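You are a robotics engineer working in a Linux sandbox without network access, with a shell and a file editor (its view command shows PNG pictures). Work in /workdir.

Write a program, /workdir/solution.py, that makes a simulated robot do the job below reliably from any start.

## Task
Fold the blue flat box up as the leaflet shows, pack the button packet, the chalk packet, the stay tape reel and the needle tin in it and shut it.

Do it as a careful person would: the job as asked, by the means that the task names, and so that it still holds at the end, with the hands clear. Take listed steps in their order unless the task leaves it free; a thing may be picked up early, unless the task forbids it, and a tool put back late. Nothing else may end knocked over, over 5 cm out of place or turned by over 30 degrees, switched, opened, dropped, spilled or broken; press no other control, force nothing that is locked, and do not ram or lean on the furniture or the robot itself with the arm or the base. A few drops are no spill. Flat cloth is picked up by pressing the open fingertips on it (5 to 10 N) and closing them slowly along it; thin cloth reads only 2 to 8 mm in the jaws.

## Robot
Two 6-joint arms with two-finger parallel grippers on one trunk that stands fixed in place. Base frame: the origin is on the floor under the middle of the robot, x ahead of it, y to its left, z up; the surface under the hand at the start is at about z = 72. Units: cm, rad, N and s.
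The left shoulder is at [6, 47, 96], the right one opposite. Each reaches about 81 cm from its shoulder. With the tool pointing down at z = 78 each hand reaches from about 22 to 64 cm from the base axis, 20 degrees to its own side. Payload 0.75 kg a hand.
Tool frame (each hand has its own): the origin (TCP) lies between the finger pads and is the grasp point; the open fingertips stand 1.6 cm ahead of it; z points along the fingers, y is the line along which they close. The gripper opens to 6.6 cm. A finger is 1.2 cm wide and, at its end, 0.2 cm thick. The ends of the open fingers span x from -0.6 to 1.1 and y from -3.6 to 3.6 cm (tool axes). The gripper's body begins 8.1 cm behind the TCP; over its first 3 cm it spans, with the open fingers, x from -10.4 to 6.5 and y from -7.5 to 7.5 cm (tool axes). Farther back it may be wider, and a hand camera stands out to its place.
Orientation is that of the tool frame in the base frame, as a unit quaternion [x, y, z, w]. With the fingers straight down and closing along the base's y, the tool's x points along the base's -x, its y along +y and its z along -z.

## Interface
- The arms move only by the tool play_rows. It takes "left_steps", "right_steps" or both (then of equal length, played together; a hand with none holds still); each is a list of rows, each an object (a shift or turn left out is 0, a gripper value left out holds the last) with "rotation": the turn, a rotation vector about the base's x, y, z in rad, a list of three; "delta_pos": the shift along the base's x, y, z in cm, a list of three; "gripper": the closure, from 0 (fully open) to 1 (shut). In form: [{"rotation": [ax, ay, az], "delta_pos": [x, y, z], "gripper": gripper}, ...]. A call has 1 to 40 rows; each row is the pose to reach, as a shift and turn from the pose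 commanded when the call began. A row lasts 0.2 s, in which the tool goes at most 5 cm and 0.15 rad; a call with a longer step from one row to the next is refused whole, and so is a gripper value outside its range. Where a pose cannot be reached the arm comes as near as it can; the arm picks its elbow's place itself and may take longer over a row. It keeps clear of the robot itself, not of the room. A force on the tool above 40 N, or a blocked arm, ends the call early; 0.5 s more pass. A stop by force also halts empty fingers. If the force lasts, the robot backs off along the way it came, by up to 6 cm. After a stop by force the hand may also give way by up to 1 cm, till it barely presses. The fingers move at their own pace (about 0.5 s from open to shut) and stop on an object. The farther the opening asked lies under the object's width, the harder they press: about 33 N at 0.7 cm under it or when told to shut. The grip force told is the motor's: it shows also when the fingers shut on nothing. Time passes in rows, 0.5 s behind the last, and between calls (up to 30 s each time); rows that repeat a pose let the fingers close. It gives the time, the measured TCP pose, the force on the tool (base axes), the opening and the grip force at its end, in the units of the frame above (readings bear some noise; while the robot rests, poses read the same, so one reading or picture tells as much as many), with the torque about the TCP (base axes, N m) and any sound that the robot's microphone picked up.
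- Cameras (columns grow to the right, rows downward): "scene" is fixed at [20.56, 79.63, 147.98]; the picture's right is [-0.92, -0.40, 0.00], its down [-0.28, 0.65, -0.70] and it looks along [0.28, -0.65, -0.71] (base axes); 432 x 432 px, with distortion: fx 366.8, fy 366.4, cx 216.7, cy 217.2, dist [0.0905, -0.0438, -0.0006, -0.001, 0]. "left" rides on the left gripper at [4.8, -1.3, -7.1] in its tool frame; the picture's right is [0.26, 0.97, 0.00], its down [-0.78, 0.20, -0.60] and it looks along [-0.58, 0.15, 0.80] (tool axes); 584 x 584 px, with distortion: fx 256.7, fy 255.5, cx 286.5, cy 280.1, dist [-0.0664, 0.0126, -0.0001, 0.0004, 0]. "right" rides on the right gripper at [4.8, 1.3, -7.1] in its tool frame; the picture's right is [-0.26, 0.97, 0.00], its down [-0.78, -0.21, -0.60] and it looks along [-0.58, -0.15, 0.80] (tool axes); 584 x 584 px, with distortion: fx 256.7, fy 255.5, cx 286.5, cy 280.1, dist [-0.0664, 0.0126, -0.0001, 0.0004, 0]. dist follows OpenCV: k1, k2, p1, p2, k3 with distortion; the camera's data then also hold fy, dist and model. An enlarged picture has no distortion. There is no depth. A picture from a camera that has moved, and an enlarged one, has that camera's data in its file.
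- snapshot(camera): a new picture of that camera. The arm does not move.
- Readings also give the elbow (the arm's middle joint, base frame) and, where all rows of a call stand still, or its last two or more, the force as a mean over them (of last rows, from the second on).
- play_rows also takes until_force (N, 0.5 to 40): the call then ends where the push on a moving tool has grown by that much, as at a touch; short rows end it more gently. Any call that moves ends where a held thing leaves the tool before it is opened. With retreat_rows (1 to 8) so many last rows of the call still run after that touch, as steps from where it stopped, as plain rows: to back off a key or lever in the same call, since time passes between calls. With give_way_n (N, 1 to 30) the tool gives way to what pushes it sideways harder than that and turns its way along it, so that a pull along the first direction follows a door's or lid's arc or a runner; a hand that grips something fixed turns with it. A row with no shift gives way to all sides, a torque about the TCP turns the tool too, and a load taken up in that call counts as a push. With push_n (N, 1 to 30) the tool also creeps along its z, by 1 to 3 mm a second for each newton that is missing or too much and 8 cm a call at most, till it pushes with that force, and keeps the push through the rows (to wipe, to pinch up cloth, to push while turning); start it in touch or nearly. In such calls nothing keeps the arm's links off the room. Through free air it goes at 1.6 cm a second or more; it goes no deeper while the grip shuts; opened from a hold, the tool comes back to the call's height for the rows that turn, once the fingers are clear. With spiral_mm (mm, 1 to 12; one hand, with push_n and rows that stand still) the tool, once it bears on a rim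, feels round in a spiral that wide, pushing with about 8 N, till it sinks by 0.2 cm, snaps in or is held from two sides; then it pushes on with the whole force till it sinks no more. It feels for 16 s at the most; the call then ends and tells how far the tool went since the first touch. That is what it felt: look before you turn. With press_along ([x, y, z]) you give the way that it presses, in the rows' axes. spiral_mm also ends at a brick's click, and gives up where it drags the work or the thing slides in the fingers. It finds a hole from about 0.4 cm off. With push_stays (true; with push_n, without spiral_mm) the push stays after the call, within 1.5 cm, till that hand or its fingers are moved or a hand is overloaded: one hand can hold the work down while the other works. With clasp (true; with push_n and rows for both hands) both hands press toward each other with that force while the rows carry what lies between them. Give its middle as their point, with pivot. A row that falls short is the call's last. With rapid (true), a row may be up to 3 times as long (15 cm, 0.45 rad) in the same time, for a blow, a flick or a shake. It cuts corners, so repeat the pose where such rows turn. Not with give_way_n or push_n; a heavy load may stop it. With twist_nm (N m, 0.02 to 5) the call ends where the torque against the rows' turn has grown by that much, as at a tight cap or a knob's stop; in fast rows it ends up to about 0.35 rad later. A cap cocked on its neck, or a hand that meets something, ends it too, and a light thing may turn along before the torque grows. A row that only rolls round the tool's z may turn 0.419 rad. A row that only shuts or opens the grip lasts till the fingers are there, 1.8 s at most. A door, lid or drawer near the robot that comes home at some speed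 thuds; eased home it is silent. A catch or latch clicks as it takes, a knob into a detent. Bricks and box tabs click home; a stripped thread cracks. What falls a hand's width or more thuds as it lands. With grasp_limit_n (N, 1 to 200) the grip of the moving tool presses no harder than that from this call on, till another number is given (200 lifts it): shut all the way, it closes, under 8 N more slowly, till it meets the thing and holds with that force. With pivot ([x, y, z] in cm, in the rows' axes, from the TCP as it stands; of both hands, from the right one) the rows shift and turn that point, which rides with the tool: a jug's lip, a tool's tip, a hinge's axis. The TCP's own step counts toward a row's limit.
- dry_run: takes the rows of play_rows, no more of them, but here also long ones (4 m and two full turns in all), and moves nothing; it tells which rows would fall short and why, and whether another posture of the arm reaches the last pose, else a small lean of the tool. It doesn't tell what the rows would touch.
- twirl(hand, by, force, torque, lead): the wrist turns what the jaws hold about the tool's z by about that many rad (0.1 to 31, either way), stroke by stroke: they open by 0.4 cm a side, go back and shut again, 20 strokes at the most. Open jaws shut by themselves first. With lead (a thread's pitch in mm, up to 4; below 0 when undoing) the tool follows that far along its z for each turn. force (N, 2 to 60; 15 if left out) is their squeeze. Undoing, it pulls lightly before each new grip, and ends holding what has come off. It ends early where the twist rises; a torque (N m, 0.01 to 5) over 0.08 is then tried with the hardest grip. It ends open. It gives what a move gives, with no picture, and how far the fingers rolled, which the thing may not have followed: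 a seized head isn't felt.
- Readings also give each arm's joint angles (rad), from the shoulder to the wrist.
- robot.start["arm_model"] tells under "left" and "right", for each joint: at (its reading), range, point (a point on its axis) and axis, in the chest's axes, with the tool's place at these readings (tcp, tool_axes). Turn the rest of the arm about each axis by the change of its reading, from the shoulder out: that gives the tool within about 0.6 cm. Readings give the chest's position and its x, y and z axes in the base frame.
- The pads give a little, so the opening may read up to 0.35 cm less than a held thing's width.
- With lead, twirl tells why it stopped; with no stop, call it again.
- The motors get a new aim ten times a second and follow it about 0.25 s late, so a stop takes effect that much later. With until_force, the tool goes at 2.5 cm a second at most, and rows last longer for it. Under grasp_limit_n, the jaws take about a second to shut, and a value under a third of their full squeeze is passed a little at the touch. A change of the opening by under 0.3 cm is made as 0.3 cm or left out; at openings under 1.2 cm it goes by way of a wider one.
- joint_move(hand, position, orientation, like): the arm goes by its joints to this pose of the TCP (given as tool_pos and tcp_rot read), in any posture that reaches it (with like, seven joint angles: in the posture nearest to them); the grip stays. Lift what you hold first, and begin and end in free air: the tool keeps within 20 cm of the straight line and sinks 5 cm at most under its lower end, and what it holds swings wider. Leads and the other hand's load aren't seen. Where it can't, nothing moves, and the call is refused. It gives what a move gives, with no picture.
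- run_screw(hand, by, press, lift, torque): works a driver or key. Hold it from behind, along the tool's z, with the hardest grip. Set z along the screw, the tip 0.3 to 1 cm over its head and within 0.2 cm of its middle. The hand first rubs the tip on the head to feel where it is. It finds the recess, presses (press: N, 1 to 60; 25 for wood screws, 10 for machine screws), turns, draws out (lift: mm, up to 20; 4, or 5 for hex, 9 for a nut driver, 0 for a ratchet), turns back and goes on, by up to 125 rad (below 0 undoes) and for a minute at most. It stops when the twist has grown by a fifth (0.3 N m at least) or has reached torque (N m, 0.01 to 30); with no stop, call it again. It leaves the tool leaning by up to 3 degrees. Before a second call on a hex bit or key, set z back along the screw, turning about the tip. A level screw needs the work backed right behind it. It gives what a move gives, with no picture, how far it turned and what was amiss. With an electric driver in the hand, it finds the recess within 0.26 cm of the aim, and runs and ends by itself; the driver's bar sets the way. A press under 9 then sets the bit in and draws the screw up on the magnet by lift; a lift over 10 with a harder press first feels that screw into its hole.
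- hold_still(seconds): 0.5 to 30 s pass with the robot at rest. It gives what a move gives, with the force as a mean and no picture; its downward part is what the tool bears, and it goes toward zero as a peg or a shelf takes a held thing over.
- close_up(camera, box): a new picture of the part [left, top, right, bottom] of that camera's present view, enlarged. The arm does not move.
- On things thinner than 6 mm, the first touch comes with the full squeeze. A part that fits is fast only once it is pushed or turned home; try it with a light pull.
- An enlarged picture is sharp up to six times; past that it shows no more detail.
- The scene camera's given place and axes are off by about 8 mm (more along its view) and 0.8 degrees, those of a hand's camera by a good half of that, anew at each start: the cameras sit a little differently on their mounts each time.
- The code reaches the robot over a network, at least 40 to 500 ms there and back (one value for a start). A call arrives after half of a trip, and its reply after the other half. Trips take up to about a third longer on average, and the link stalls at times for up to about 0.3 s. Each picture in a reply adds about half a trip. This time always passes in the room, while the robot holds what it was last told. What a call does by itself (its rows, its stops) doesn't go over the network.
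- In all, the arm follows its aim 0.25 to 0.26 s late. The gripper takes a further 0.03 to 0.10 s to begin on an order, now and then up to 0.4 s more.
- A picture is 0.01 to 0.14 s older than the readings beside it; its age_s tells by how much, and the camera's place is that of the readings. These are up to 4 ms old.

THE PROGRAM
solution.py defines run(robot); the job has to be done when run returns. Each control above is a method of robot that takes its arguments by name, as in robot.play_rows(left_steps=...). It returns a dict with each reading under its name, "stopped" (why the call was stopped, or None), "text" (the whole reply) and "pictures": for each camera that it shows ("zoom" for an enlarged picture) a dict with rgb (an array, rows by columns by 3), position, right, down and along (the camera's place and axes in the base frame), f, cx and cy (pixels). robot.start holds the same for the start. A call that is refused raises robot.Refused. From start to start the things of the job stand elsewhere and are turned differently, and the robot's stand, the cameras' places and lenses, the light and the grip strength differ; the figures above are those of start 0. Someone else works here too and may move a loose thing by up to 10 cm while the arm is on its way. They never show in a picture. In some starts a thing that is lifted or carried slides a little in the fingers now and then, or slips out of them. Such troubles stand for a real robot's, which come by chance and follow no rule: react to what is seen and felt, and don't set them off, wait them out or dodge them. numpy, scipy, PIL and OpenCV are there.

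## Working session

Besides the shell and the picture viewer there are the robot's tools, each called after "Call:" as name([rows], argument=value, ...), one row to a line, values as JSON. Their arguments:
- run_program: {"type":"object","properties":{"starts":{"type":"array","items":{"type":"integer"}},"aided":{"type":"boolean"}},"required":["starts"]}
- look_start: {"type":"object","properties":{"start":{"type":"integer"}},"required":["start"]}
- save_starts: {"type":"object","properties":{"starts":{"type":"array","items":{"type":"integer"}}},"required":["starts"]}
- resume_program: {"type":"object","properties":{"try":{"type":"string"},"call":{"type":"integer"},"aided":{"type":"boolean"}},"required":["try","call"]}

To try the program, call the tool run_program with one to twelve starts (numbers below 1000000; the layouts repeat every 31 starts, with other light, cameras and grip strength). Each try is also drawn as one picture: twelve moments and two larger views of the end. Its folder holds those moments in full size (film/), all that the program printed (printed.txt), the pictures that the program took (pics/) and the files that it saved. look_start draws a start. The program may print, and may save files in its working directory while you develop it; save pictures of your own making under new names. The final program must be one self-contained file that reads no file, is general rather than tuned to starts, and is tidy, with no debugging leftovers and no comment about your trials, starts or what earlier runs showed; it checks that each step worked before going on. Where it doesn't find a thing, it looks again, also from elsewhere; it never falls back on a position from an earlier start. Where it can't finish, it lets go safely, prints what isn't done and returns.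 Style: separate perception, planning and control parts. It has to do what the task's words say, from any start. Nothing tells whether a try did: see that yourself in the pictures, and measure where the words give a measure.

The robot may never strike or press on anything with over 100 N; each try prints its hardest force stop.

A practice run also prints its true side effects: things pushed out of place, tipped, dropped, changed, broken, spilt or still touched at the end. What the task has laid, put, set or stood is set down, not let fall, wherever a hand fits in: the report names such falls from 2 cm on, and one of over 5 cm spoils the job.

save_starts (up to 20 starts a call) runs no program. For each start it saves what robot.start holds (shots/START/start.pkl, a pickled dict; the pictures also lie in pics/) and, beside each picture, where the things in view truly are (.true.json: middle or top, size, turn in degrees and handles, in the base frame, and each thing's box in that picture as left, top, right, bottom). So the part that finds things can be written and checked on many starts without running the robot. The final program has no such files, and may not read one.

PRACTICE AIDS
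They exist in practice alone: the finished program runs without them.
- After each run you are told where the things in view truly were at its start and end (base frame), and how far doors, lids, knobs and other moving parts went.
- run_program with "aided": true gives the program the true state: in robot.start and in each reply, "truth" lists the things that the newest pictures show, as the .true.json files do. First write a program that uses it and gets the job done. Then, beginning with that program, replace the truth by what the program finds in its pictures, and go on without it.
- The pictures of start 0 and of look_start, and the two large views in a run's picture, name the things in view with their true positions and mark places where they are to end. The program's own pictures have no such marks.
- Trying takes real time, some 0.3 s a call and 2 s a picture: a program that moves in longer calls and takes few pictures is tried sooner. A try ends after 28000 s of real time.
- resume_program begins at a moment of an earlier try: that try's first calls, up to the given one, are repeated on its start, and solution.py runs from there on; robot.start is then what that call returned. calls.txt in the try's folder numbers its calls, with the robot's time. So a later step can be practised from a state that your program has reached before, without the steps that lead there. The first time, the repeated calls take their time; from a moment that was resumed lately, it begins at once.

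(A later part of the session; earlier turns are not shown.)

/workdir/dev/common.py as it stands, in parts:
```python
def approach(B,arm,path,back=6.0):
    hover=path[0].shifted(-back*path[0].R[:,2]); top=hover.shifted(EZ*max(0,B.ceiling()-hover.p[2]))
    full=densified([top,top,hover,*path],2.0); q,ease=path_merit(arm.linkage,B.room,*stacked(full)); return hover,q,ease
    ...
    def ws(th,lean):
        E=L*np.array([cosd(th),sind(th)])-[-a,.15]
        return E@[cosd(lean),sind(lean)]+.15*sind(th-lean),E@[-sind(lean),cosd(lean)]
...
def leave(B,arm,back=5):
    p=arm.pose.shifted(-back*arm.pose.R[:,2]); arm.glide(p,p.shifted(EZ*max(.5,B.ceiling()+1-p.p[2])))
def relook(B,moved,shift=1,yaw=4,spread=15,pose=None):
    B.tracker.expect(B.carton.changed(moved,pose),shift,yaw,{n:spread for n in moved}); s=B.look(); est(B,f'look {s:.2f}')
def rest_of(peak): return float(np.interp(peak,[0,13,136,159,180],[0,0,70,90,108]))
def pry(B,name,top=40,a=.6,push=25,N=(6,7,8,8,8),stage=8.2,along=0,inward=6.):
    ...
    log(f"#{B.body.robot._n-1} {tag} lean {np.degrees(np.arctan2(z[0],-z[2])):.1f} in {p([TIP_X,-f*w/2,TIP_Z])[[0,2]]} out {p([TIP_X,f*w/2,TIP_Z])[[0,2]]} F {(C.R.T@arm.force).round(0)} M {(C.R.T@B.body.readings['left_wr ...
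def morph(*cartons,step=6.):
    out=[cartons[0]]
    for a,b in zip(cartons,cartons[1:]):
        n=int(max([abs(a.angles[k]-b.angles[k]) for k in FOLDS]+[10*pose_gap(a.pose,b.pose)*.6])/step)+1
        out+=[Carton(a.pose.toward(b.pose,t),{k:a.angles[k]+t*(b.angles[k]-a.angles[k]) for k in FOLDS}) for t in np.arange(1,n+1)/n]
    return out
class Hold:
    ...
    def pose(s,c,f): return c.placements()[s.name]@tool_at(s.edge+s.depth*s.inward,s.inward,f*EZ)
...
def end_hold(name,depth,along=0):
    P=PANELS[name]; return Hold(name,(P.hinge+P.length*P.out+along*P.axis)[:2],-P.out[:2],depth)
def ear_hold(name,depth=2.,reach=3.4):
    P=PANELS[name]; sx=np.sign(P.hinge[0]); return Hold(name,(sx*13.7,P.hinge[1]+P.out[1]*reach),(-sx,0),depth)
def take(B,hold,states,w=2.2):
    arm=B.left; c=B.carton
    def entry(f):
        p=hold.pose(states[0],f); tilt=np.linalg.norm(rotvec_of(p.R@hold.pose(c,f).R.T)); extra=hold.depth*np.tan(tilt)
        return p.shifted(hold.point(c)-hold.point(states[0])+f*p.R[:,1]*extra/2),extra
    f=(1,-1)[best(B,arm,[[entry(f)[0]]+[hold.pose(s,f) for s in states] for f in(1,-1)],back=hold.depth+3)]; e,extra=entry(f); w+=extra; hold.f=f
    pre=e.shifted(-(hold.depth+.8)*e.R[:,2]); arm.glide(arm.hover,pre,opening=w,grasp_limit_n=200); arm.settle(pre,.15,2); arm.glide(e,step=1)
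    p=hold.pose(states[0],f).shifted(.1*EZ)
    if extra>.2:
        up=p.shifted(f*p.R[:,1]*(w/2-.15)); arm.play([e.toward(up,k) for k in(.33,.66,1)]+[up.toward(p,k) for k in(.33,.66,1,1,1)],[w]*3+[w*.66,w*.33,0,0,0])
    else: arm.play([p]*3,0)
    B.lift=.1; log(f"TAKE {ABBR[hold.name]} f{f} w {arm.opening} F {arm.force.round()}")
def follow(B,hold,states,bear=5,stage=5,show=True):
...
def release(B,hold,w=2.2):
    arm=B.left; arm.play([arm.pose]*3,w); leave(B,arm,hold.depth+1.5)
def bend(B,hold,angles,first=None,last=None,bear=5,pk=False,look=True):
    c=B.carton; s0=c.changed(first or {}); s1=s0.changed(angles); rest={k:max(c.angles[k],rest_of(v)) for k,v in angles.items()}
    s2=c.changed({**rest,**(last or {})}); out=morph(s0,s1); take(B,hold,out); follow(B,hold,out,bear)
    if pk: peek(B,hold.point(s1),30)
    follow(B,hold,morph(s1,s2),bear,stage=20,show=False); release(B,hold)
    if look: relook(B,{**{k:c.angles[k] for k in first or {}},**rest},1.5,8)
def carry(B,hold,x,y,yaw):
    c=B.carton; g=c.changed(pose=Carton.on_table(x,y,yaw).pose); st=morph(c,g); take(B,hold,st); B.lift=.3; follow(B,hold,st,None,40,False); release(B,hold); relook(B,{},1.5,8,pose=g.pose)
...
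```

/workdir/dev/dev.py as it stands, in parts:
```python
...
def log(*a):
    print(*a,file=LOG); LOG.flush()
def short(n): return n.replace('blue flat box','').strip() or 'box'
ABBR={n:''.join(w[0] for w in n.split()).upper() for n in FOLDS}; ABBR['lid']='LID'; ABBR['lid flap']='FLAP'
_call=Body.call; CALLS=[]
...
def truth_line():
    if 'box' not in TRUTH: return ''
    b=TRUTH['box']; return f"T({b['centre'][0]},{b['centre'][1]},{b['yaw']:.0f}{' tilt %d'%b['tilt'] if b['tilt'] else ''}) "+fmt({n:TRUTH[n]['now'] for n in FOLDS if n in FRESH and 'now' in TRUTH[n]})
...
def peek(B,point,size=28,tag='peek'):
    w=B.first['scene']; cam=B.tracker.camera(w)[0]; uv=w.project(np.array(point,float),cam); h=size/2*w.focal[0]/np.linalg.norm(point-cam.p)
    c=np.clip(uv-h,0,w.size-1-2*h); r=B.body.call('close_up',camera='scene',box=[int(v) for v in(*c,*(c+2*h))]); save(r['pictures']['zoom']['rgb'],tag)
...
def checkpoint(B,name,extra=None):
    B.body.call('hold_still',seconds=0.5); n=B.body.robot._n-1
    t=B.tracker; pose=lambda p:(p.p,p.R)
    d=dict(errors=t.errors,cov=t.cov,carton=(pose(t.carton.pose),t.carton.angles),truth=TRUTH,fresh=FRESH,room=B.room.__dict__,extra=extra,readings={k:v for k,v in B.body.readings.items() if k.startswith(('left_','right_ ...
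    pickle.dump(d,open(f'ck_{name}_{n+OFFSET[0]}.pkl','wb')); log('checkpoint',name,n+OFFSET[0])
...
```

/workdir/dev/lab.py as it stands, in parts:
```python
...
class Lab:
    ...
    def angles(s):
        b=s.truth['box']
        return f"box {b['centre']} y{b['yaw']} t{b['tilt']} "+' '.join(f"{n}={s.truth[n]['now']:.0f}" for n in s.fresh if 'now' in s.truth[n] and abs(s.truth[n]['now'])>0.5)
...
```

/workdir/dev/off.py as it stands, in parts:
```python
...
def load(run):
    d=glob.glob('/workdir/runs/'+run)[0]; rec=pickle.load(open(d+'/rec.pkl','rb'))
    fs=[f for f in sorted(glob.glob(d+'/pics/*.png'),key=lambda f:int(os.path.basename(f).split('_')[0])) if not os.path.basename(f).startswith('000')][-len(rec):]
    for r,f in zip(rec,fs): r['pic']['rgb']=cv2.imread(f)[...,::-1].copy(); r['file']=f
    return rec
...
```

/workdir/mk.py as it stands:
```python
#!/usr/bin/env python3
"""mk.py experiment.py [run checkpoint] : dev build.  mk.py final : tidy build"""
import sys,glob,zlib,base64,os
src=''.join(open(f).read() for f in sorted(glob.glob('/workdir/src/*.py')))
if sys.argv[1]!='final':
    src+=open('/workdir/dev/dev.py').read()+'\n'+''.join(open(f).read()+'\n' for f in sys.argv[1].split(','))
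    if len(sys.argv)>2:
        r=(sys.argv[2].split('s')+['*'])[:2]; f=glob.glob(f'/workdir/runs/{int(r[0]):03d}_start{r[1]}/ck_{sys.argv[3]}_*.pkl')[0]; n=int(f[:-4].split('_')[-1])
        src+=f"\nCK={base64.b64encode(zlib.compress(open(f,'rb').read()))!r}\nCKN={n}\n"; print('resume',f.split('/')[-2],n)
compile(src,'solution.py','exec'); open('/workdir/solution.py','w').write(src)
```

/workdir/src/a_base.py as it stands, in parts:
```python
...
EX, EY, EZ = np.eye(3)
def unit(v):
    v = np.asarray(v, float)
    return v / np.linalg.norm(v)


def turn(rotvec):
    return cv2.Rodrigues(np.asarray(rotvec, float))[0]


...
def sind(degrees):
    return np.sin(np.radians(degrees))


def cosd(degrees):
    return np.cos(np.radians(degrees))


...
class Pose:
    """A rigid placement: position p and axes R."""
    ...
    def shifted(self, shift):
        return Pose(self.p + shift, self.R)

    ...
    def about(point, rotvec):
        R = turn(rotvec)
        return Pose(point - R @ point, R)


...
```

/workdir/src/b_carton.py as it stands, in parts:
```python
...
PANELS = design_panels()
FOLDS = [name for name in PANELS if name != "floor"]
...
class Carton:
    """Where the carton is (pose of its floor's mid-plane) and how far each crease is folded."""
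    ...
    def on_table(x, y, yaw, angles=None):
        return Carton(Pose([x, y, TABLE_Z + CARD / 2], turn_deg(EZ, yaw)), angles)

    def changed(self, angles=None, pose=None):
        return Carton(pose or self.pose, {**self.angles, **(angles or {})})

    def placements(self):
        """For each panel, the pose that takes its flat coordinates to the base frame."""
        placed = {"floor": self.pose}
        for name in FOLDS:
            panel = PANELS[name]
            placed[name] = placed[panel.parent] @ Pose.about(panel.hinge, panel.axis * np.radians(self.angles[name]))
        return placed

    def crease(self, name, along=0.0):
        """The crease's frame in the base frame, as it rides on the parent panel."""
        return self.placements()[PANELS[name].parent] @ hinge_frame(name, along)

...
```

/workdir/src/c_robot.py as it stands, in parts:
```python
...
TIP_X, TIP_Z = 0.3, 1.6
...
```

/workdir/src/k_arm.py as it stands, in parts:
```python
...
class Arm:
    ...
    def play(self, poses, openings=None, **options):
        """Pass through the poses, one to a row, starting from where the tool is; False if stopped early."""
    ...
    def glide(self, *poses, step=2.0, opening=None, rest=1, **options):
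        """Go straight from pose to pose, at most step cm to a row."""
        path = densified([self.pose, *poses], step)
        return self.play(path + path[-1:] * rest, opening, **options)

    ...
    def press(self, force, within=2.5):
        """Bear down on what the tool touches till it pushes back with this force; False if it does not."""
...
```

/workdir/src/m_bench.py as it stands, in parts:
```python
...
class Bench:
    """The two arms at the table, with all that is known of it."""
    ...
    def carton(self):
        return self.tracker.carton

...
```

Call:
resume_program(try="020_start19", call=82, aided=true)

```text
start 19: the program ran to its end; ended at 229 s after 78 calls; force stops 0; side effects: none; picture: runs/032_start19/film.png
truly, at the start (base frame, cm): blue flat box middle [36.4, 19.9, 72.1], turned -59.0 degrees; button packet middle [41.5, -10.7, 73.6], turned -169.0 degrees; blue flat box inside top [36.5, 20.0, 72.3], turned -59.0 degrees; chalk packet middle [34.7, -20.9, 73.6], turned -169.0 degrees; stay tape reel middle [33.0, -12.4, 73.6], turned -169.0 degrees; needle tin middle [43.2, -19.2, 73.6], turned -169.0 degrees; blue flat box right side middle [42.2, 10.0, 72.1], turned to 0.0 degrees (shut 90.0, open 0.0); blue flat box front wall middle [28.0, 14.9, 72.1], turned to -0.0 degrees (shut 90.0, open 0.0); blue flat box back wall middle [44.8, 24.9, 72.1], turned to -0.0 degrees (shut 90.0, open 0.0); blue flat box right back ear middle [50.6, 15.0, 72.1], turned to 0.0 degrees (shut 90.0, open 0.0); blue flat box right front ear middle [33.6, 4.9, 72.1], turned to -0.0 degrees (shut 90.0, open 0.0); blue flat box wall top middle [25.6, 13.5, 72.1], turned to -0.0 degrees (shut 90.0, open 0.0);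 blue flat box left side middle [30.5, 29.8, 72.1], turned to 0.0 degrees (shut 90.0, open 0.0); blue flat box inner wall middle [23.4, 12.2, 72.1], turned to 0.0 degrees (shut 90.0, open 0.0); blue flat box left back ear middle [38.9, 34.7, 72.1], turned to 0.0 degrees (shut 90.0, open 0.0); blue flat box left front ear middle [21.9, 24.7, 72.1], turned to -0.0 degrees (shut 90.0, open 0.0)
truly, at the end (base frame, cm): blue flat box middle [39.7, 32.0, 72.2], turned -98.0 degrees; button packet middle [41.5, -10.7, 73.6], turned -169.0 degrees; blue flat box inside top [39.8, 31.9, 72.3], turned -98.0 degrees; chalk packet middle [34.7, -20.9, 73.6], turned -169.0 degrees; stay tape reel middle [33.0, -12.4, 73.6], turned -169.0 degrees; needle tin middle [43.2, -19.2, 73.6], turned -169.0 degrees; blue flat box left front ear middle [33.0, 40.2, 75.3], turned to 76.3 degrees (shut 90.0, open 0.0); blue flat box left side middle [41.1, 41.8, 74.4], turned to 70.0 degrees (shut 90.0, open 0.0); blue flat box front wall middle [30.0, 33.3, 72.2], turned to 0.1 degrees (shut 90.0, open 0.0); blue flat box wall top middle [27.3, 33.7, 72.2], turned to -0.0 degrees (shut 90.0, open 0.0); blue flat box inner wall middle [24.7, 34.1, 72.2], turned to -0.0 degrees (shut 90.0, open 0.0); blue flat box right front ear middle [28.4, 23.5, 74.4], turned to -1.1 degrees (shut 90.0, open 0.0); blue flat box right side middle [38.3, 22.1, 74.4], turned to 70.8 degrees (shut 90.0, open 0.0); blue flat box left back ear middle [50.7, 40.5, 74.3], turned to -1.3 degrees (shut 90.0, open 0.0); blue flat box back wall middle [49.4, 30.6, 72.2], turned to 0.0 degrees (shut 90.0, open 0.0); blue flat box right back ear middle [47.9, 20.7, 74.3], turned to -1.1 degrees (shut 90.0, open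 0.0)
truly, parts that move: blue flat box right side turns from 90 (shut) to 0 (open) degrees: 0 at the start, 0 to 137.9 on the way, 70.8 at the end; blue flat box front wall turns from 90 (shut) to 0 (open) degrees: -0 at the start, -0 to 0.4 on the way, 0.1 at the end; blue flat box back wall turns from 90 (shut) to 0 (open) degrees: -0 at the start, -0.5 to 0.5 on the way, 0 at the end; blue flat box right back ear turns from 90 (shut) to 0 (open) degrees: 0 at the start, -1.1 to 0.4 on the way, -1.1 at the end; blue flat box right front ear turns from 90 (shut) to 0 (open) degrees: -0 at the start, -2.9 to 0.3 on the way, -1.1 at the end; blue flat box wall top turns from 90 (shut) to 0 (open) degrees: -0 at the start, -0 to -0 on the way, -0 at the end; blue flat box left side turns from 90 (shut) to 0 (open) degrees: 0 at the start, 0 to 70.1 on the way, 70 at the end; blue flat box inner wall turns from 90 (shut) to 0 (open) degrees: 0 at the start, 0 to 0 on the way, -0 at the end
```

```bash
cd /workdir; ./sheet.py v_
```

```text
drag 1.5 -6.9 24.7 T(39.8,29.9,-95) LS=68
drag 1 -10.3 25.0 T(39.9,30.1,-95) LS=68
drag -3 2.3 27.2 T(39.9,30.1,-95) LS=68
drag -1 7.9 27.9 T(39.9,30.1,-95) LS=68
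drag 1.5 1.1 25.1 T(39.9,30.1,-95) LS=68
#13 look 0.90 E(39.8,30.2,-95.3) LS=69 | T(39.6,30.3,-95) LS=68
PRY RS -0 in -0.82>[-0.73  0.29] out [ 4.3  -0.01] k2 M -0.68 F [ 4. -3. 23.] g4: 8/g5/-0.08/7,29/-0.7 16/g6/-0.12/7,25/-0.7 25/g7/-0.16/5,28/-0.7 33/g6/-0.26/7,20/-0.7 40/g6/-0.50/7,20/-0.6
#33 look 0.86 E(40.0,31.0,-96.7) LS=69 RS=16 | T(39.7,31.0,-97) LS=68 RS=16
  ease [0.17, 0.16]
TAKE RS f1 w 0.24 F [-4.  6.  4.]
#40  aim RS=72 lift 0.1 F [3. 3. 2.] M [-0.14  0.37 -0.06] w 0.52 | T(39.4,31.9,-99) LS=68 RS=54
#41  aim RS=100 lift 0.0 F [ 1.  1. 11.] M [-0.22  0.38 -0.23] w 0.58 | T(39.4,31.8,-98) LS=68 RS=80
#46 look 0.79 E(39.5,31.9,-97.7) LS=69 RS=41 | T(39.3,31.9,-98) LS=68 RS=41
  ease [0.28, -3.2]
TAKE RS f1 w 0.2 F [ 1. -2. -0.]
#53  aim RS=77 lift 0.1 F [ 4.  4. -3.] M [-0.01  0.17 -0.01] w 0.2 | T(39.3,31.6,-97 tilt 1) LS=68 RS=75
#54  aim RS=112 lift -0.1 F [-0.  2.  1.] M [-0.05  0.2  -0.04] w 0.2 | T(39.5,31.5,-98 tilt 1) LS=68 RS=110
#55  aim RS=141 lift -0.3 F [ 1. -1.  6.] M [-0.03  0.23 -0.07] w 0.22 | T(39.3,31.5,-98) LS=68 RS=138 RFE=-3
#60 look 0.80 E(39.5,31.8,-98.8) LS=69 RS=71 | T(39.3,31.9,-99) LS=68 RS=71
checkpoint sides 143
TAKE LFE f-1 w 0.2 F [-3. -2.  2.]
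#68  aim LFE=35 lift 0.1 F [-0. -4. 10.] M [ 0.23 -0.21 -0.2 ] w 0.22 | T(39.5,31.7,-97) LS=61 LFE=30 RS=71
#69  aim LFE=63 lift 0.3 F [ 2. -3.  4.] M [ 0.13 -0.16 -0.03] w 0.2 | T(39.8,32.1,-96) LS=63 LFE=60 RS=71
#70  aim LFE=92 lift 0.2 F [ 1. -4.  1.] M [ 0.08 -0.01  0.01] w 0.2 | T(39.8,32.6,-97) LS=64 LFE=91 RS=71
#71  aim LFE=121 lift 0.1 F [-1. -5.  5.] M [ 0.17 -0.    0.09] w 0.2 | T(39.9,32.2,-96) LS=65 LFE=119 RS=71
#72  aim LFE=150 lift 0.1 F [ 0. -5.  9.] M [0.22 0.13 0.08] w 0.22 | T(39.9,32.1,-96) LS=65 LFE=147 RS=71
#78 look 0.79 E(39.9,32.0,-98.0) LS=71 LFE=83 RS=71 | T(39.7,32.0,-98) LS=70 LFE=76 RS=71
end #78 clock 229.4 real 183

/workdir/runs/032_start19 1
```

```bash
cd /workdir; cat >> dev/common.py <<'E'
def pitched(c,wall,phi):
    H=c.crease(wall); return c.changed({wall:phi},Pose.about(H.p,H.R[:,1]*np.radians(phi))@c.pose)
def pitch(B,wall,ear,peak=60,pk=False):
    c=B.carton; P=PANELS[ear]; sx=np.sign(P.hinge[0]); s=c.angles[P.parent]
    hold=Hold(ear,(sx*13.7,P.hinge[1]+P.out[1]*2.2),(-sx*sind(s),P.out[1]*cosd(s)),3.0); c1=c.changed({ear:92})
    out=morph(c,c1,step=20)+[pitched(c1,wall,a) for a in np.linspace(0,peak,11)[1:]]
    take(B,hold,out); follow(B,hold,out,9,4)
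    if pk: peek(B,c.pose.p+5*EZ,50)
    follow(B,hold,out[::-1],5,20,False); release(B,hold); relook(B,{wall:rest_of(peak),ear:c.angles[ear]},1.5,8)
E
cat > dev/x.py <<'E'
def experiment(B):
    for n in('left front ear','right front ear','left back ear','right back ear'):
        bend(B,ear_hold(n),{n:155},{PANELS[n].parent:63},bear=4)
    carry(B,end_hold('left side',2.5),39,26,-32); checkpoint(B,'ears')
    pitch(B,'front wall','left front ear',pk=True); checkpoint(B,'pitched')
E
sed -i 's/take(B,hold,out); follow(B,hold,out,bear)$/take(B,hold,out); follow(B,hold,out,bear,show=SHOW)/; s/^def morph/SHOW=False\ndef morph/' dev/common.py; ./mk.py dev/common.py,dev/x.py 32 sides
```

```text
resume 032_start19 143
```

Call:
resume_program(try="032_start19", call=143, aided=true)

```text
start 19: the program ran to its end; ended at 327 s after 75 calls; force stops 0; side effects: none; picture: runs/033_start19/film.png
truly, at the start (base frame, cm): blue flat box middle [36.4, 19.9, 72.1], turned -59.0 degrees; button packet middle [41.5, -10.7, 73.6], turned -169.0 degrees; blue flat box inside top [36.5, 20.0, 72.3], turned -59.0 degrees; chalk packet middle [34.7, -20.9, 73.6], turned -169.0 degrees; stay tape reel middle [33.0, -12.4, 73.6], turned -169.0 degrees; needle tin middle [43.2, -19.2, 73.6], turned -169.0 degrees; blue flat box right side middle [42.2, 10.0, 72.1], turned to 0.0 degrees (shut 90.0, open 0.0); blue flat box front wall middle [28.0, 14.9, 72.1], turned to -0.0 degrees (shut 90.0, open 0.0); blue flat box back wall middle [44.8, 24.9, 72.1], turned to -0.0 degrees (shut 90.0, open 0.0); blue flat box right back ear middle [50.6, 15.0, 72.1], turned to 0.0 degrees (shut 90.0, open 0.0); blue flat box right front ear middle [33.6, 4.9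, 72.1], turned to -0.0 degrees (shut 90.0, open 0.0); blue flat box wall top middle [25.6, 13.5, 72.1], turned to -0.0 degrees (shut 90.0, open 0.0); blue flat box left side middle [30.5, 29.8, 72.1], turned to 0.0 degrees (shut 90.0, open 0.0); blue flat box inner wall middle [23.4, 12.2, 72.1], turned to 0.0 degrees (shut 90.0, open 0.0); blue flat box left back ear middle [38.9, 34.7, 72.1], turned to 0.0 degrees (shut 90.0, open 0.0); blue flat box left front ear middle [21.9, 24.7, 72.1], turned to -0.0 degrees (shut 90.0, open 0.0)
truly, at the end (base frame, cm): blue flat box middle [37.9, 25.0, 72.2], turned -35.0 degrees; button packet middle [41.5, -10.7, 73.6], turned -169.0 degrees; blue flat box inside top [38.0, 25.1, 72.3], turned -35.0 degrees; chalk packet middle [34.7, -20.9, 73.6], turned -169.0 degrees; stay tape reel middle [33.0, -12.4, 73.6], turned -169.0 degrees; needle tin middle [43.2, -19.2, 73.6], turned -169.0 degrees; blue flat box left front ear middle [27.4, 22.8, 75.4], turned to 76.9 degrees (shut 90.0, open 0.0); blue flat box left side middle [29.6, 30.7, 74.3], turned to 67.9 degrees (shut 90.0, open 0.0); blue flat box left back ear middle [35.9, 35.7, 75.3], turned to 76.6 degrees (shut 90.0, open 0.0); blue flat box front wall middle [32.3, 17.0, 72.1], turned to 0.0 degrees (shut 90.0, open 0.0); blue flat box wall top middle [30.8, 14.7, 72.2], turned to 0.1 degrees (shut 90.0, open 0.0); blue flat box inner wall middle [29.3, 12.6, 72.2], turned to 0.1 degrees (shut 90.0, open 0.0); blue flat box right front ear middle [39.6, 14.5, 75.4], turned to 77.4 degrees (shut 90.0, open 0.0); blue flat box back wall middle [43.4, 33.1, 72.2], turned to -0.0 degrees (shut 90.0, open 0.0); blue flat box right back ear middle [48.6, 27.0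, 75.3], turned to 75.6 degrees (shut 90.0, open 0.0); blue flat box right side middle [46.1, 19.3, 74.3], turned to 68.1 degrees (shut 90.0, open 0.0)
truly, parts that move: blue flat box right side turns from 90 (shut) to 0 (open) degrees: 0 at the start, 0 to 137.9 on the way, 68.1 at the end; blue flat box front wall turns from 90 (shut) to 0 (open) degrees: -0 at the start, -0 to 0.7 on the way, 0 at the end; blue flat box back wall turns from 90 (shut) to 0 (open) degrees: -0 at the start, -0.7 to 0.8 on the way, -0 at the end; blue flat box right back ear turns from 90 (shut) to 0 (open) degrees: 0 at the start, -2.8 to 145.9 on the way, 75.6 at the end; blue flat box right front ear turns from 90 (shut) to 0 (open) degrees: -0 at the start, -2.9 to 149.5 on the way, 77.4 at the end; blue flat box wall top turns from 90 (shut) to 0 (open) degrees: -0 at the start, -0 to 0.1 on the way, 0.1 at the end; blue flat box left side turns from 90 (shut) to 0 (open) degrees: 0 at the start, 0 to 68.3 on the way, 67.9 at the end; blue flat box inner wall turns from 90 (shut) to 0 (open) degrees: 0 at the start, 0 to 0.1 on the way, 0.1 at the end
```

```bash
cd /workdir; ./sheet.py v_
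```

```text
TAKE LFE f-1 w 0.2 F [-1. -2.  5.]
#16 look 0.78 E(40.2,31.7,-97.3) LS=66 LFE=84 RS=71 | T(40.0,31.7,-97) LS=66 LFE=77 RS=71
TAKE RFE f1 w 0.2 F [-3.  3.  4.]
#31 look 0.88 E(40.7,31.2,-99.7) LS=67 LFE=84 RS=71 RFE=76 | T(40.5,31.2,-100) LS=66 LFE=77 RS=71 RFE=78
TAKE LBE f1 w 0.2 F [-2. -1.  1.]
#47 look 0.75 E(39.9,31.8,-103.1) LS=71 LFE=84 LBE=76 RS=72 RFE=77 | T(39.6,31.8,-103) LS=64 LFE=77 LBE=77 RS=71 RFE=78
  ease [0.34, 0.46]
TAKE RBE f-1 w 0.2 F [-5.  6.  3.]
#63 look 0.78 E(38.7,31.2,-97.5) LS=68 LFE=84 LBE=77 RS=68 RFE=77 RBE=78 | T(38.5,31.2,-98) LS=64 LFE=77 LBE=77 RS=68 RFE=78 RBE=76
TAKE LS f-1 w 0.2 F [4. 1. 6.]
#74 look 0.84 E(38.1,25.0,-34.8) LS=68 LFE=84 LBE=77 RS=68 RFE=78 RBE=77 | T(37.9,25.0,-35) LS=68 LFE=77 LBE=77 RS=68 RFE=77
checkpoint ears 218
  ease [-2.47, -2.54]
Traceback (most recent call last):
  File "solution.py", line 1071, in run
    try: experiment(B)
         ~~~~~~~~~~^^^
  File "solution.py", line 1193, in experiment
    pitch(B,'front wall','left front ear',pk=True); checkpoint(B,'pitched')
    ~~~~~^^^^^^^^^^^^^^^^^^^^^^^^^^^^^^^^^^^^^^^^^
  File "solution.py", line 1185, in pitch
    take(B,hold,out); follow(B,hold,out,9,4)
    ~~~~^^^^^^^^^^^^
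  File "solution.py", line 1144, in take
    f=(1,-1)[best(B,arm,[[entry(f)[0]]+[hold.pose(s,f) for s in states] for f in(1,-1)],back=hold.depth+3)]; e,extra=entry(f); w+=extra; hold.f=f
             ~~~~^^^^^^^^^^^^^^^^^^^^^^^^^^^^^^^^^^^^^^^^^^^^^^^^^^^^^^^^^^^^^^^^^^^^^^^^^^^^^^^^^^^^^^^^^
  File "solution.py", line 1081, in best
    if o[i][2]<-.1: raise Trouble('no path')
                    ^^^^^^^^^^^^^^^^^^^^^^^^
<run_path>.Trouble: no path

end #75 clock 327.4 real 215

/workdir/runs/033_start19 0
```

```bash
cd /workdir; python - <<'E'
s=open('dev/common.py').read()
a=s.index("def pitch(B")
s=s[:a]+'''def pitch_plan(c,wall,ear,peak):
    P=PANELS[ear]; sx=np.sign(P.hinge[0]); s=c.angles[P.parent]
    hold=Hold(ear,(sx*13.7,P.hinge[1]+P.out[1]*2.2),(-sx*sind(s),P.out[1]*cosd(s)),3.0); c1=c.changed({ear:92})
    return hold,morph(c,c1,step=20)+[pitched(c1,wall,a) for a in np.linspace(0,peak,11)[1:]]
def ease_of(B,hold,states): return max(approach(B,B.left,[hold.pose(s,f) for s in states])[2] for f in(1,-1))
def pitch(B,wall,peak=60,pk=False):
    c=B.carton; hold,out=max([pitch_plan(c,wall,s+wall.split()[0]+' ear',peak) for s in('left ','right ')],key=lambda p:ease_of(B,*p)); ear=hold.name
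    take(B,hold,out); follow(B,hold,out,9,4)
    if pk: peek(B,c.pose.p+5*EZ,50)
    follow(B,hold,out[::-1],5,20,False); release(B,hold); relook(B,{wall:rest_of(peak),ear:c.angles[ear]},1.5,8)
'''
s=s.replace("{n:spread for n in moved})","{**{n:3 for n in FOLDS if B.carton.angles[n]>3},**{n:spread for n in moved}})")
open('dev/common.py','w').write(s)
E
cat > tmp/t.py <<'E'
import pickle,glob,sys,types
exec(''.join(open(f).read() for f in sorted(glob.glob('/workdir/src/*.py'))))
exec(open('/workdir/dev/common.py').read())
np.set_printoptions(precision=2,suppress=True,linewidth=190)
def bench(run,name):
    d=pickle.load(open(glob.glob(f'/workdir/runs/{run:03d}*/ck_{name}_*.pkl')[0],'rb')); B=Bench(types.SimpleNamespace(start=d['start']))
    B.body.readings.update(d['readings']); t=B.tracker; t.errors=d['errors']; t.cov=d['cov']; t.carton=Carton(Pose(*d['carton'][0]),d['carton'][1]); return B
E
cat > tmp/u.py <<'E'
exec(open('/workdir/tmp/t.py').read())
B=bench(33,'ears'); c0=B.carton
for x,y,yaw in[(38.1,25,-35),(40,28,-30),(42,30,-25),(42,30,-15),(40,28,-20),(40,32,-15),(40,28,-40),(43,34,-10)]:
    c=c0.changed(pose=Carton.on_table(x,y,yaw).pose)
    w=c.changed({'front wall':45}); v=c.changed({'back wall':45})
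    print(x,y,yaw,np.array([ease_of(B,*pitch_plan(c,e.split()[1]+' wall',e,60)) for e in FOLDS if 'ear' in e]),
      np.array([ease_of(B,end_hold('inner wall',6.5),morph(w,c.changed({'front wall':115}))),ease_of(B,end_hold('inner wall',2.5),morph(w,c.changed({'front wall':75,'wall top':37,'inner wall':37}))),ease_of(B,end_hold('lid flap',6.5),morph(v,c.changed({'back wall':70,'lid':70})))]))
E
python tmp/u.py
```

```text
38.1 25 -35 [-2.47 -0.22 -1.14 -2.7 ] [0.72 0.38 0.47]
40 28 -30 [-2.47 -0.22 -1.14 -3.15] [0.78 0.85 0.51]
42 30 -25 [-2.46 -0.22 -1.13 -3.54] [0.71 0.78 0.54]
42 30 -15 [-1.69 -0.22 -1.42 -2.76] [0.49 0.45 0.99]
40 28 -20 [-2.48 -0.22 -1.27 -2.53] [0.57 0.56 0.99]
40 32 -15 [-2.36 -0.22 -1.13 -2.1 ] [0.67 0.7  0.99]
40 28 -40 [-2.46 -0.23 -1.16 -3.44] [ 0.74  0.36 -0.76]
43 34 -10 [-0.86 -0.22 -1.31 -2.59] [0.55 0.53 0.99]
```

```bash
cd /workdir; sed -i 's/(-sx\*sind(s),P.out\[1\]\*cosd(s)),3.0)/(-sx*sind(s),-P.out[1]*cosd(s)),2.6)/; s/P.out\[1\]\*2.2),/P.out[1]*3.0),/' dev/common.py; python tmp/u.py
```

```text
38.1 25 -35 [-0.88  0.6  -0.11 -0.22] [0.72 0.38 0.47]
40 28 -30 [-0.88  0.6  -0.11 -0.3 ] [0.78 0.85 0.51]
42 30 -25 [ 0.38  0.6  -0.17 -0.34] [0.71 0.78 0.54]
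42 30 -15 [ 0.43  0.6  -0.64 -0.54] [0.49 0.45 0.99]
40 28 -20 [ 0.39  0.6  -0.44 -0.51] [0.57 0.56 0.99]
40 32 -15 [ 0.56  0.6  -0.22 -0.1 ] [0.67 0.7  0.99]
40 28 -40 [-0.88  0.47  0.18 -1.35] [ 0.74  0.36 -0.76]
43 34 -10 [ 0.49  0.6  -0.48 -0.52] [0.55 0.53 0.99]
```

```bash
cd /workdir; cat > dev/x.py <<'E'
SHOW=True
def experiment(B):
    carry(B,end_hold('left side',2.5),42.5,31.5,-18)
    pitch(B,'front wall',62,pk=True); checkpoint(B,'pitched')
    bend(B,end_hold('inner wall',6.3),{'front wall':118},{'front wall':32},pk=True); checkpoint(B,'c1')
E
sed -i 's/def take(B,hold,states,w=2.2)/def take(B,hold,states,w=2.0)/' dev/common.py; ./mk.py dev/common.py,dev/x.py 33 ears
```

```text
resume 033_start19 218
```

Call:
resume_program(try="033_start19", call=218, aided=true)

```text
start 19: the program ran to its end; ended at 367 s after 27 calls; force stops 0; side effects: none; picture: runs/034_start19/film.png
truly, at the start (base frame, cm): blue flat box middle [36.4, 19.9, 72.1], turned -59.0 degrees; button packet middle [41.5, -10.7, 73.6], turned -169.0 degrees; blue flat box inside top [36.5, 20.0, 72.3], turned -59.0 degrees; chalk packet middle [34.7, -20.9, 73.6], turned -169.0 degrees; stay tape reel middle [33.0, -12.4, 73.6], turned -169.0 degrees; needle tin middle [43.2, -19.2, 73.6], turned -169.0 degrees; blue flat box right side middle [42.2, 10.0, 72.1], turned to 0.0 degrees (shut 90.0, open 0.0); blue flat box front wall middle [28.0, 14.9, 72.1], turned to -0.0 degrees (shut 90.0, open 0.0); blue flat box back wall middle [44.8, 24.9, 72.1], turned to -0.0 degrees (shut 90.0, open 0.0); blue flat box right back ear middle [50.6, 15.0, 72.1], turned to 0.0 degrees (shut 90.0, open 0.0); blue flat box right front ear middle [33.6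, 4.9, 72.1], turned to -0.0 degrees (shut 90.0, open 0.0); blue flat box wall top middle [25.6, 13.5, 72.1], turned to -0.0 degrees (shut 90.0, open 0.0); blue flat box left side middle [30.5, 29.8, 72.1], turned to 0.0 degrees (shut 90.0, open 0.0); blue flat box inner wall middle [23.4, 12.2, 72.1], turned to 0.0 degrees (shut 90.0, open 0.0); blue flat box left back ear middle [38.9, 34.7, 72.1], turned to 0.0 degrees (shut 90.0, open 0.0); blue flat box left front ear middle [21.9, 24.7, 72.1], turned to -0.0 degrees (shut 90.0, open 0.0)
truly, at the end (base frame, cm): blue flat box middle [32.0, 38.3, 72.2], turned 42.0 degrees; button packet middle [41.5, -10.7, 73.6], turned -169.0 degrees; blue flat box inside top [31.9, 38.4, 72.3], turned 42.0 degrees; chalk packet middle [34.7, -20.9, 73.6], turned -169.0 degrees; stay tape reel middle [33.0, -12.4, 73.6], turned -169.0 degrees; needle tin middle [43.2, -19.2, 73.6], turned -169.0 degrees; blue flat box left front ear middle [32.1, 25.8, 75.0], turned to 38.9 degrees (shut 90.0, open 0.0); blue flat box inner wall middle [42.1, 27.1, 72.3], turned to 0.1 degrees (shut 90.0, open 0.0); blue flat box wall top middle [40.3, 29.0, 72.2], turned to 0.1 degrees (shut 90.0, open 0.0); blue flat box left side middle [24.6, 31.6, 74.4], turned to 69.6 degrees (shut 90.0, open 0.0); blue flat box front wall middle [38.5, 31.0, 72.2], turned to 0.7 degrees (shut 90.0, open 0.0); blue flat box right front ear middle [42.7, 37.5, 75.4], turned to 77.3 degrees (shut 90.0, open 0.0); blue flat box left back ear middle [21.3, 39.0, 75.2], turned to 76.7 degrees (shut 90.0, open 0.0); blue flat box right side middle [39.5, 45.0, 74.3], turned to 68.1 degrees (shut 90.0, open 0.0); blue flat box back wall middle [25.5, 45.6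, 72.2], turned to -0.0 degrees (shut 90.0, open 0.0); blue flat box right back ear middle [32.5, 49.2, 75.3], turned to 75.5 degrees (shut 90.0, open 0.0)
truly, parts that move: blue flat box right side turns from 90 (shut) to 0 (open) degrees: 0 at the start, 0 to 72.6 on the way, 68.1 at the end; blue flat box front wall turns from 90 (shut) to 0 (open) degrees: -0 at the start, -0 to 3.3 on the way, 0.7 at the end; blue flat box back wall turns from 90 (shut) to 0 (open) degrees: -0 at the start, -1.2 to 0.8 on the way, -0 at the end; blue flat box right back ear turns from 90 (shut) to 0 (open) degrees: 0 at the start, -1.1 to 145.9 on the way, 75.5 at the end; blue flat box right front ear turns from 90 (shut) to 0 (open) degrees: -0 at the start, -1.1 to 149.5 on the way, 77.3 at the end; blue flat box wall top turns from 90 (shut) to 0 (open) degrees: -0 at the start, -0 to 0.1 on the way, 0.1 at the end; blue flat box left side turns from 90 (shut) to 0 (open) degrees: 0 at the start, 0 to 87.8 on the way, 69.6 at the end; blue flat box inner wall turns from 90 (shut) to 0 (open) degrees: 0 at the start, 0 to 0.1 on the way, 0.1 at the end
```

```bash
cd /workdir; ./sheet.py v_
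```

```text
  ease [0.23, -1.1]
TAKE LS f1 w 0.2 F [-5.  3.  9.]
   ! 9 play_rows  ['left hand out of reach, approached as far as the arm can: row 3 (row 3: joint 6 at its end (1 is at the shoulder); short by 0.7 cm']
#11 look 0.79 E(42.4,30.3,-20.1) LS=67 LFE=84 LBE=76 RS=68 RFE=78 RBE=75 | T(42.2,30.4,-20) LS=68 LFE=77 LBE=77 RS=68 RBE=76
  ease [0.44, -0.2]
TAKE LFE f1 w 0.2 F [ 1. -0. 10.]
#18  aim FW=19 LFE=92 lift 0.1 F [-3. -0.  9.] M [-0.16  0.09 -0.05] w 0.2 | T(37.8,36.2,15 tilt 3) FW=3 LS=66 LFE=54 LBE=76 RS=68 RFE=77 RBE=76
#19  aim FW=43 LFE=92 lift 0.1 F [-3.  2.  6.] M [-0.05  0.07 -0.08] w 0.2 | T(32.2,38.6,45) LS=44 LFE=19 LBE=76 RS=68 RFE=77 RBE=76
#20  aim FW=62 LFE=92 lift 0.0 F [-8.  9. 19.] M [-1.74 -0.06 -0.66] w 0.2 | T(30.8,38.6,51 tilt 5) LS=33 LFE=9 LBE=80 RS=68 RFE=77 RBE=76
#26 look 0.08 E(38.5,35.2,-39.4) FW=35 LS=68 LFE=84 LBE=76 RS=70 RFE=78 RBE=75 | T(32.0,38.3,42) LS=70 LFE=39 LBE=77 RS=68 RFE=77 RBE=76
checkpoint pitched 245
  ease [-0.63, -1.92]
Traceback (most recent call last):
  File "solution.py", line 1071, in run
    try: experiment(B)
         ~~~~~~~~~~^^^
  File "solution.py", line 1196, in experiment
    bend(B,end_hold('inner wall',6.3),{'front wall':118},{'front wall':32},pk=True); checkpoint(B,'c1')
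    ~~~~^^^^^^^^^^^^^^^^^^^^^^^^^^^^^^^^^^^^^^^^^^^^^^^^^^^^^^^^^^^^^^^^^^^^^^^^^^^
  File "solution.py", line 1164, in bend
    s2=c.changed({**rest,**(last or {})}); out=morph(s0,s1); take(B,hold,out); follow(B,hold,out,bear,show=SHOW)
                                                             ~~~~^^^^^^^^^^^^
  File "solution.py", line 1144, in take
    f=(1,-1)[best(B,arm,[[entry(f)[0]]+[hold.pose(s,f) for s in states] for f in(1,-1)],back=hold.depth+3)]; e,extra=entry(f); w+=extra; hold.f=f
             ~~~~^^^^^^^^^^^^^^^^^^^^^^^^^^^^^^^^^^^^^^^^^^^^^^^^^^^^^^^^^^^^^^^^^^^^^^^^^^^^^^^^^^^^^^^^^
  File "solution.py", line 1081, in best
    if o[i][2]<-.1: raise Trouble('no path')
                    ^^^^^^^^^^^^^^^^^^^^^^^^
<run_path>.Trouble: no path

end #27 clock 366.9 real 61

/workdir/runs/034_start19 1
```

View /workdir/tmp/s.png

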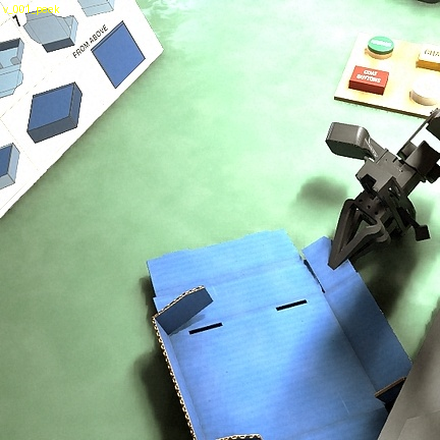

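```bash
cd /workdir
python - <<'E'
s=open('dev/common.py').read()
a=s.index("def pitch_plan(")
s=s[:a]+'''def pitch_plan(c,wall,side,peak,back=35,depth=3.6):
    sx=np.sign(PANELS[side].hinge[0]); o=PANELS[wall].out[1]; d=np.array([-sx*cosd(back),o*sind(back)]); tip=np.array([sx*(13.85-depth),o*4.8]); L=depth/cosd(back)
    return Hold(side,tip-d*L,d,L),[pitched(c,wall,a) for a in np.linspace(0,peak,int(peak/6)+1)]
def ease_of(B,hold,states): return max(approach(B,B.left,[hold.pose(s,f) for s in states])[2] for f in(1,-1))
def pitch(B,wall,peak=60,pk=False):
    c=B.carton; hold,out=max([pitch_plan(c,wall,s+' side',peak,b) for s in('left','right') for b in(25,35,45)],key=lambda p:ease_of(B,*p)); log(hold.inward)
    take(B,hold,out); follow(B,hold,out,4,3)
    if pk: peek(B,c.pose.p+5*EZ,50)
    follow(B,hold,out[::-1],4,20,False); release(B,hold); relook(B,{wall:rest_of(peak)},1.5,8)
'''
open('dev/common.py','w').write(s)
E
cat > tmp/u.py <<'E'
exec(open('/workdir/tmp/t.py').read())
B=bench(33,'ears'); c0=B.carton
for x,y,yaw in[(38.1,25,-35),(40,28,-30),(42,30,-25),(42,30,-15),(40,28,-20),(40,32,-15),(40,28,-40),(43,34,-10)]:
    c=c0.changed(pose=Carton.on_table(x,y,yaw).pose)
    print(x,y,yaw,np.array([ease_of(B,*pitch_plan(c,'front wall',e+' side',85,b)) for e in('left','right') for b in(25,35,45)]))
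E
python tmp/u.py
```

```text
38.1 25 -35 [-2.55 -1.32 -1.07 -1.01 -0.56 -0.08]
40 28 -30 [-1.63 -1.21 -0.8  -1.01 -0.55 -0.09]
42 30 -25 [-1.66 -0.46 -0.41 -1.   -0.89 -0.44]
42 30 -15 [-1.59 -0.02 -1.18 -0.99 -0.88 -0.78]
40 28 -20 [-1.58 -0.94 -1.65 -0.99 -0.88 -0.51]
40 32 -15 [-1.21 -1.35 -0.56 -1.   -0.89 -0.13]
40 28 -40 [-2.13 -1.2  -0.92 -0.44 -0.14 -0.33]
43 34 -10 [-1.67  0.48 -1.5  -0.99 -0.88 -0.66]
```

```bash
cd /workdir; python - <<'E'
s=open('dev/common.py').read()
s=s.replace("[pitched(c,wall,a) for a in np.linspace(0,peak,int(peak/6)+1)]","[pitched(c.changed({side:min(85,c.angles[side]+a*.4)}),wall,a) for a in np.linspace(0,peak,int(peak/6)+1)]")
open('dev/common.py','w').write(s)
E
sed -i 's/,85,b/,75,b/' tmp/u.py; python tmp/u.py
cat > dev/x.py <<'E'
SHOW=True
def experiment(B):
    pitch(B,'front wall',75,pk=True); checkpoint(B,'pitched')
E
./mk.py dev/common.py,dev/x.py 33 ears
```

```text
38.1 25 -35 [-1.1  -0.9  -0.67  0.1   0.04 -0.07]
40 28 -30 [-0.75 -0.47  0.04  0.09  0.03 -0.08]
42 30 -25 [-0.25  0.29  0.36 -0.04 -0.1  -0.44]
42 30 -15 [-1.47 -0.12  0.35 -0.4  -0.09 -0.18]
40 28 -20 [-1.54 -0.12  0.14 -0.22  0.12  0.12]
40 32 -15 [-1.52 -0.21  0.3  -0.    0.29  0.25]
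40 28 -40 [-1.04 -0.47 -0.05  0.01 -0.14 -0.33]
43 34 -10 [-1.5  -0.11  0.35 -0.3  -0.33 -0.35]
resume 033_start19 218
```

Call:
resume_program(try="033_start19", call=218, aided=true)

```text
start 19: the program ran to its end; ended at 352 s after 17 calls; force stops 0; side effects: none; picture: runs/035_start19/film.png
truly, at the start (base frame, cm): blue flat box middle [36.4, 19.9, 72.1], turned -59.0 degrees; button packet middle [41.5, -10.7, 73.6], turned -169.0 degrees; blue flat box inside top [36.5, 20.0, 72.3], turned -59.0 degrees; chalk packet middle [34.7, -20.9, 73.6], turned -169.0 degrees; stay tape reel middle [33.0, -12.4, 73.6], turned -169.0 degrees; needle tin middle [43.2, -19.2, 73.6], turned -169.0 degrees; blue flat box right side middle [42.2, 10.0, 72.1], turned to 0.0 degrees (shut 90.0, open 0.0); blue flat box front wall middle [28.0, 14.9, 72.1], turned to -0.0 degrees (shut 90.0, open 0.0); blue flat box back wall middle [44.8, 24.9, 72.1], turned to -0.0 degrees (shut 90.0, open 0.0); blue flat box right back ear middle [50.6, 15.0, 72.1], turned to 0.0 degrees (shut 90.0, open 0.0); blue flat box right front ear middle [33.6, 4.9, 72.1], turned to -0.0 degrees (shut 90.0, open 0.0); blue flat box wall top middle [25.6, 13.5, 72.1], turned to -0.0 degrees (shut 90.0, open 0.0); blue flat box left side middle [30.5, 29.8, 72.1], turned to 0.0 degrees (shut 90.0, open 0.0); blue flat box inner wall middle [23.4, 12.2, 72.1], turned to 0.0 degrees (shut 90.0, open 0.0); blue flat box left back ear middle [38.9, 34.7, 72.1], turned to 0.0 degrees (shut 90.0, open 0.0); blue flat box left front ear middle [21.9, 24.7, 72.1], turned to -0.0 degrees (shut 90.0, open 0.0)
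truly, at the end (base frame, cm): blue flat box middle [36.2, 23.4, 72.2], turned -32.0 degrees; button packet middle [41.5, -10.7, 73.6], turned -169.0 degrees; blue flat box inside top [36.3, 23.5, 72.3], turned -32.0 degrees; chalk packet middle [34.7, -20.9, 73.6], turned -169.0 degrees; stay tape reel middle [33.0, -12.4, 73.6], turned -169.0 degrees; needle tin middle [43.2, -19.2, 73.6], turned -169.0 degrees; blue flat box right front ear middle [38.3, 12.2, 75.3], turned to 61.9 degrees (shut 90.0, open 0.0); blue flat box wall top middle [29.7, 12.8, 72.8], turned to 1.3 degrees (shut 90.0, open 0.0); blue flat box front wall middle [31.1, 15.1, 72.4], turned to 6.9 degrees (shut 90.0, open 0.0); blue flat box inner wall middle [28.3, 10.6, 73.2], turned to 1.3 degrees (shut 90.0, open 0.0); blue flat box right side middle [44.8, 18.1, 74.3], turned to 67.4 degrees (shut 90.0, open 0.0); blue flat box left front ear middle [25.9, 20.7, 75.4], turned to 76.8 degrees (shut 90.0, open 0.0); blue flat box right back ear middle [46.8, 25.9, 75.3], turned to 75.6 degrees (shut 90.0, open 0.0); blue flat box left side middle [27.7, 28.7, 74.3], turned to 67.9 degrees (shut 90.0, open 0.0); blue flat box left back ear middle [33.8, 34.0, 75.3], turned to 76.5 degrees (shut 90.0, open 0.0); blue flat box back wall middle [41.4, 31.7, 72.2], turned to -0.0 degrees (shut 90.0, open 0.0)
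truly, parts that move: blue flat box right side turns from 90 (shut) to 0 (open) degrees: 0 at the start, 0 to 86.8 on the way, 67.4 at the end; blue flat box front wall turns from 90 (shut) to 0 (open) degrees: -0 at the start, -0 to 21.6 on the way, 6.9 at the end; blue flat box back wall turns from 90 (shut) to 0 (open) degrees: -0 at the start, -2 to 0.1 on the way, -0 at the end; blue flat box right back ear turns from 90 (shut) to 0 (open) degrees: 0 at the start, 0 to 75.6 on the way, 75.6 at the end; blue flat box right front ear turns from 90 (shut) to 0 (open) degrees: -0 at the start, -0 to 77.4 on the way, 61.9 at the end; blue flat box wall top turns from 90 (shut) to 0 (open) degrees: -0 at the start, -0 to 5.2 on the way, 1.3 at the end; blue flat box left side turns from 90 (shut) to 0 (open) degrees: 0 at the start, 0 to 67.9 on the way, 67.9 at the end; blue flat box inner wall turns from 90 (shut) to 0 (open) degrees: 0 at the start, 0 to 4.3 on the way, 1.3 at the end
```

```bash
cd /workdir; ./sheet.py v_
```

```text
[-0.91 -0.42  0.  ]
  ease [0.07, 0.04]
TAKE RS f1 w 0.2 F [ 4. -2.  0.]
#7  aim FW=19 RS=75 lift 0.1 F [ 8. -0. -1.] M [-0.3   0.05 -0.07] w 0.2 | T(37.5,24.2,-35 tilt 10) FW=10 LS=68 LFE=77 LBE=77 RS=75 RFE=77 RBE=76
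#8  aim FW=38 RS=83 lift -0.1 F [ 7. -1. -1.] M [-0.25  0.11 -0.07] w 0.2 | T(36.8,23.6,-33 tilt 13) FW=10 WT=2 LS=68 LFE=77 LBE=77 RS=83 RFE=77 RBE=76
#9  aim FW=56 RS=85 lift -0.2 F [-7.  2.  3.] M [-0.27  0.06 -0.07] w 0.2 | T(36.2,22.9,-33 tilt 21) FW=11 WT=5 IW=4 BW=-2 LS=68 LFE=77 LBE=77 RS=87 RFE=77 RBE=76
#10  aim FW=75 RS=85 lift -0.3 F [-7.  5.  8.] M [-0.52  0.4   0.05] w 0.22 | T(35.8,22.1,-32 tilt 24) FW=22 WT=3 BW=-2 LS=68 LFE=77 LBE=77 RS=84 RFE=70 RBE=76
#16 look 0.50 E(36.4,23.2,-31.7) FW=8 LS=68 LFE=79 LBE=77 RS=68 RFE=76 RBE=77 | T(36.2,23.4,-32) FW=7 LS=68 LFE=77 LBE=76 RS=67 RFE=62 RBE=76
checkpoint pitched 235
end #17 clock 352.1 real 44

/workdir/runs/035_start19 1
```

```bash
cd /workdir
python - <<'E'
s=open('dev/common.py').read()
a=s.index("def pitch_plan(")
s=s[:a]+'''def ease_of(B,hold,states): return max(approach(B,B.left,[hold.pose(s,f) for s in states])[2] for f in(1,-1))
def show(B,tag):
    arm=B.left; R=B.carton.pose.R; log(f"#{B.body.robot._n-1} {tag} F {(R.T@arm.force).round()} w {arm.opening} g{B.body.readings['left_grip_force']:.0f} | {truth_line()}")
def fold_over(B,hold,pinched,flat,first=None,pk=False):
    arm=B.left; c=B.carton; s0=c.changed(first or {}); s1=s0.changed(pinched); s2=s0.changed(flat); out=morph(s0,s1)
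    take(B,hold,out); follow(B,hold,out,7,show=SHOW); f=hold.f; name=hold.name
    axis=s1.placements()[name].R@PANELS[name].axis; inward=np.cross(EZ,-axis); inward*=-1
    arm.press(12*EZ,3); show(B,'preload')
    p=arm.pose; tip=p([TIP_X,-f*arm.opening/2,TIP_Z]) ; side=f if (p.R[:,1]*f)[2]>0 else -f
    tip=p([TIP_X,side*arm.opening/2,TIP_Z]); elev=np.degrees(np.arcsin(-p.R[2,2])); poses=[]; ws=[]
    for b in np.linspace(0,82-elev,8)[1:]:
        w=.9+(hold.depth+.4)*sind(b); R=turn(-axis*np.radians(b))@p.R; poses.append(Pose(tip-R@[TIP_X,side*w/2,TIP_Z],R)); ws.append(w)
    arm.play(poses+poses[-1:],ws+ws[-1:]); show(B,'turned')
    if pk: peek(B,tip,22)
    local=hold.edge+hold.depth*hold.inward; d=s2.placements()[name](local)-s1.placements()[name](local)
    arm.play([arm.pose.shifted(d*k) for k in(.5,1,1)]); show(B,'down'); arm.press(20*EZ,4); show(B,'pressed')
    p=arm.pose; arm.glide(p.shifted(2*EZ-1.2*unit([*d[:2],0])),p.shifted(5*EZ-2.5*unit([*d[:2],0]))); leave(B,arm,1)
    relook(B,{k:rest_of(v) for k,v in flat.items()},1.5,8)
'''
open('dev/common.py','w').write(s)
E
cat > dev/x.py <<'E'
SHOW=True
def experiment(B):
    carry(B,end_hold('right side',2.5),41,30,-27)
    n='inner wall'; t='wall top'
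    for k in range(3):
        pry(B,n,40,a=.5); c=B.carton
        if c.angles[n]+c.angles[t]>13: break
    d=(45-c.angles[n]-c.angles[t])/2
    bend(B,end_hold(n,1.7),{n:65,t:60},{n:c.angles[n]+d,t:c.angles[t]+d}); checkpoint(B,'iw')
    fold_over(B,end_hold(n,2.4),{n:74,t:74},{n:95,t:90},pk=True); checkpoint(B,'L')
E
./mk.py dev/common.py,dev/x.py 33 ears
```

```text
resume 033_start19 218
```

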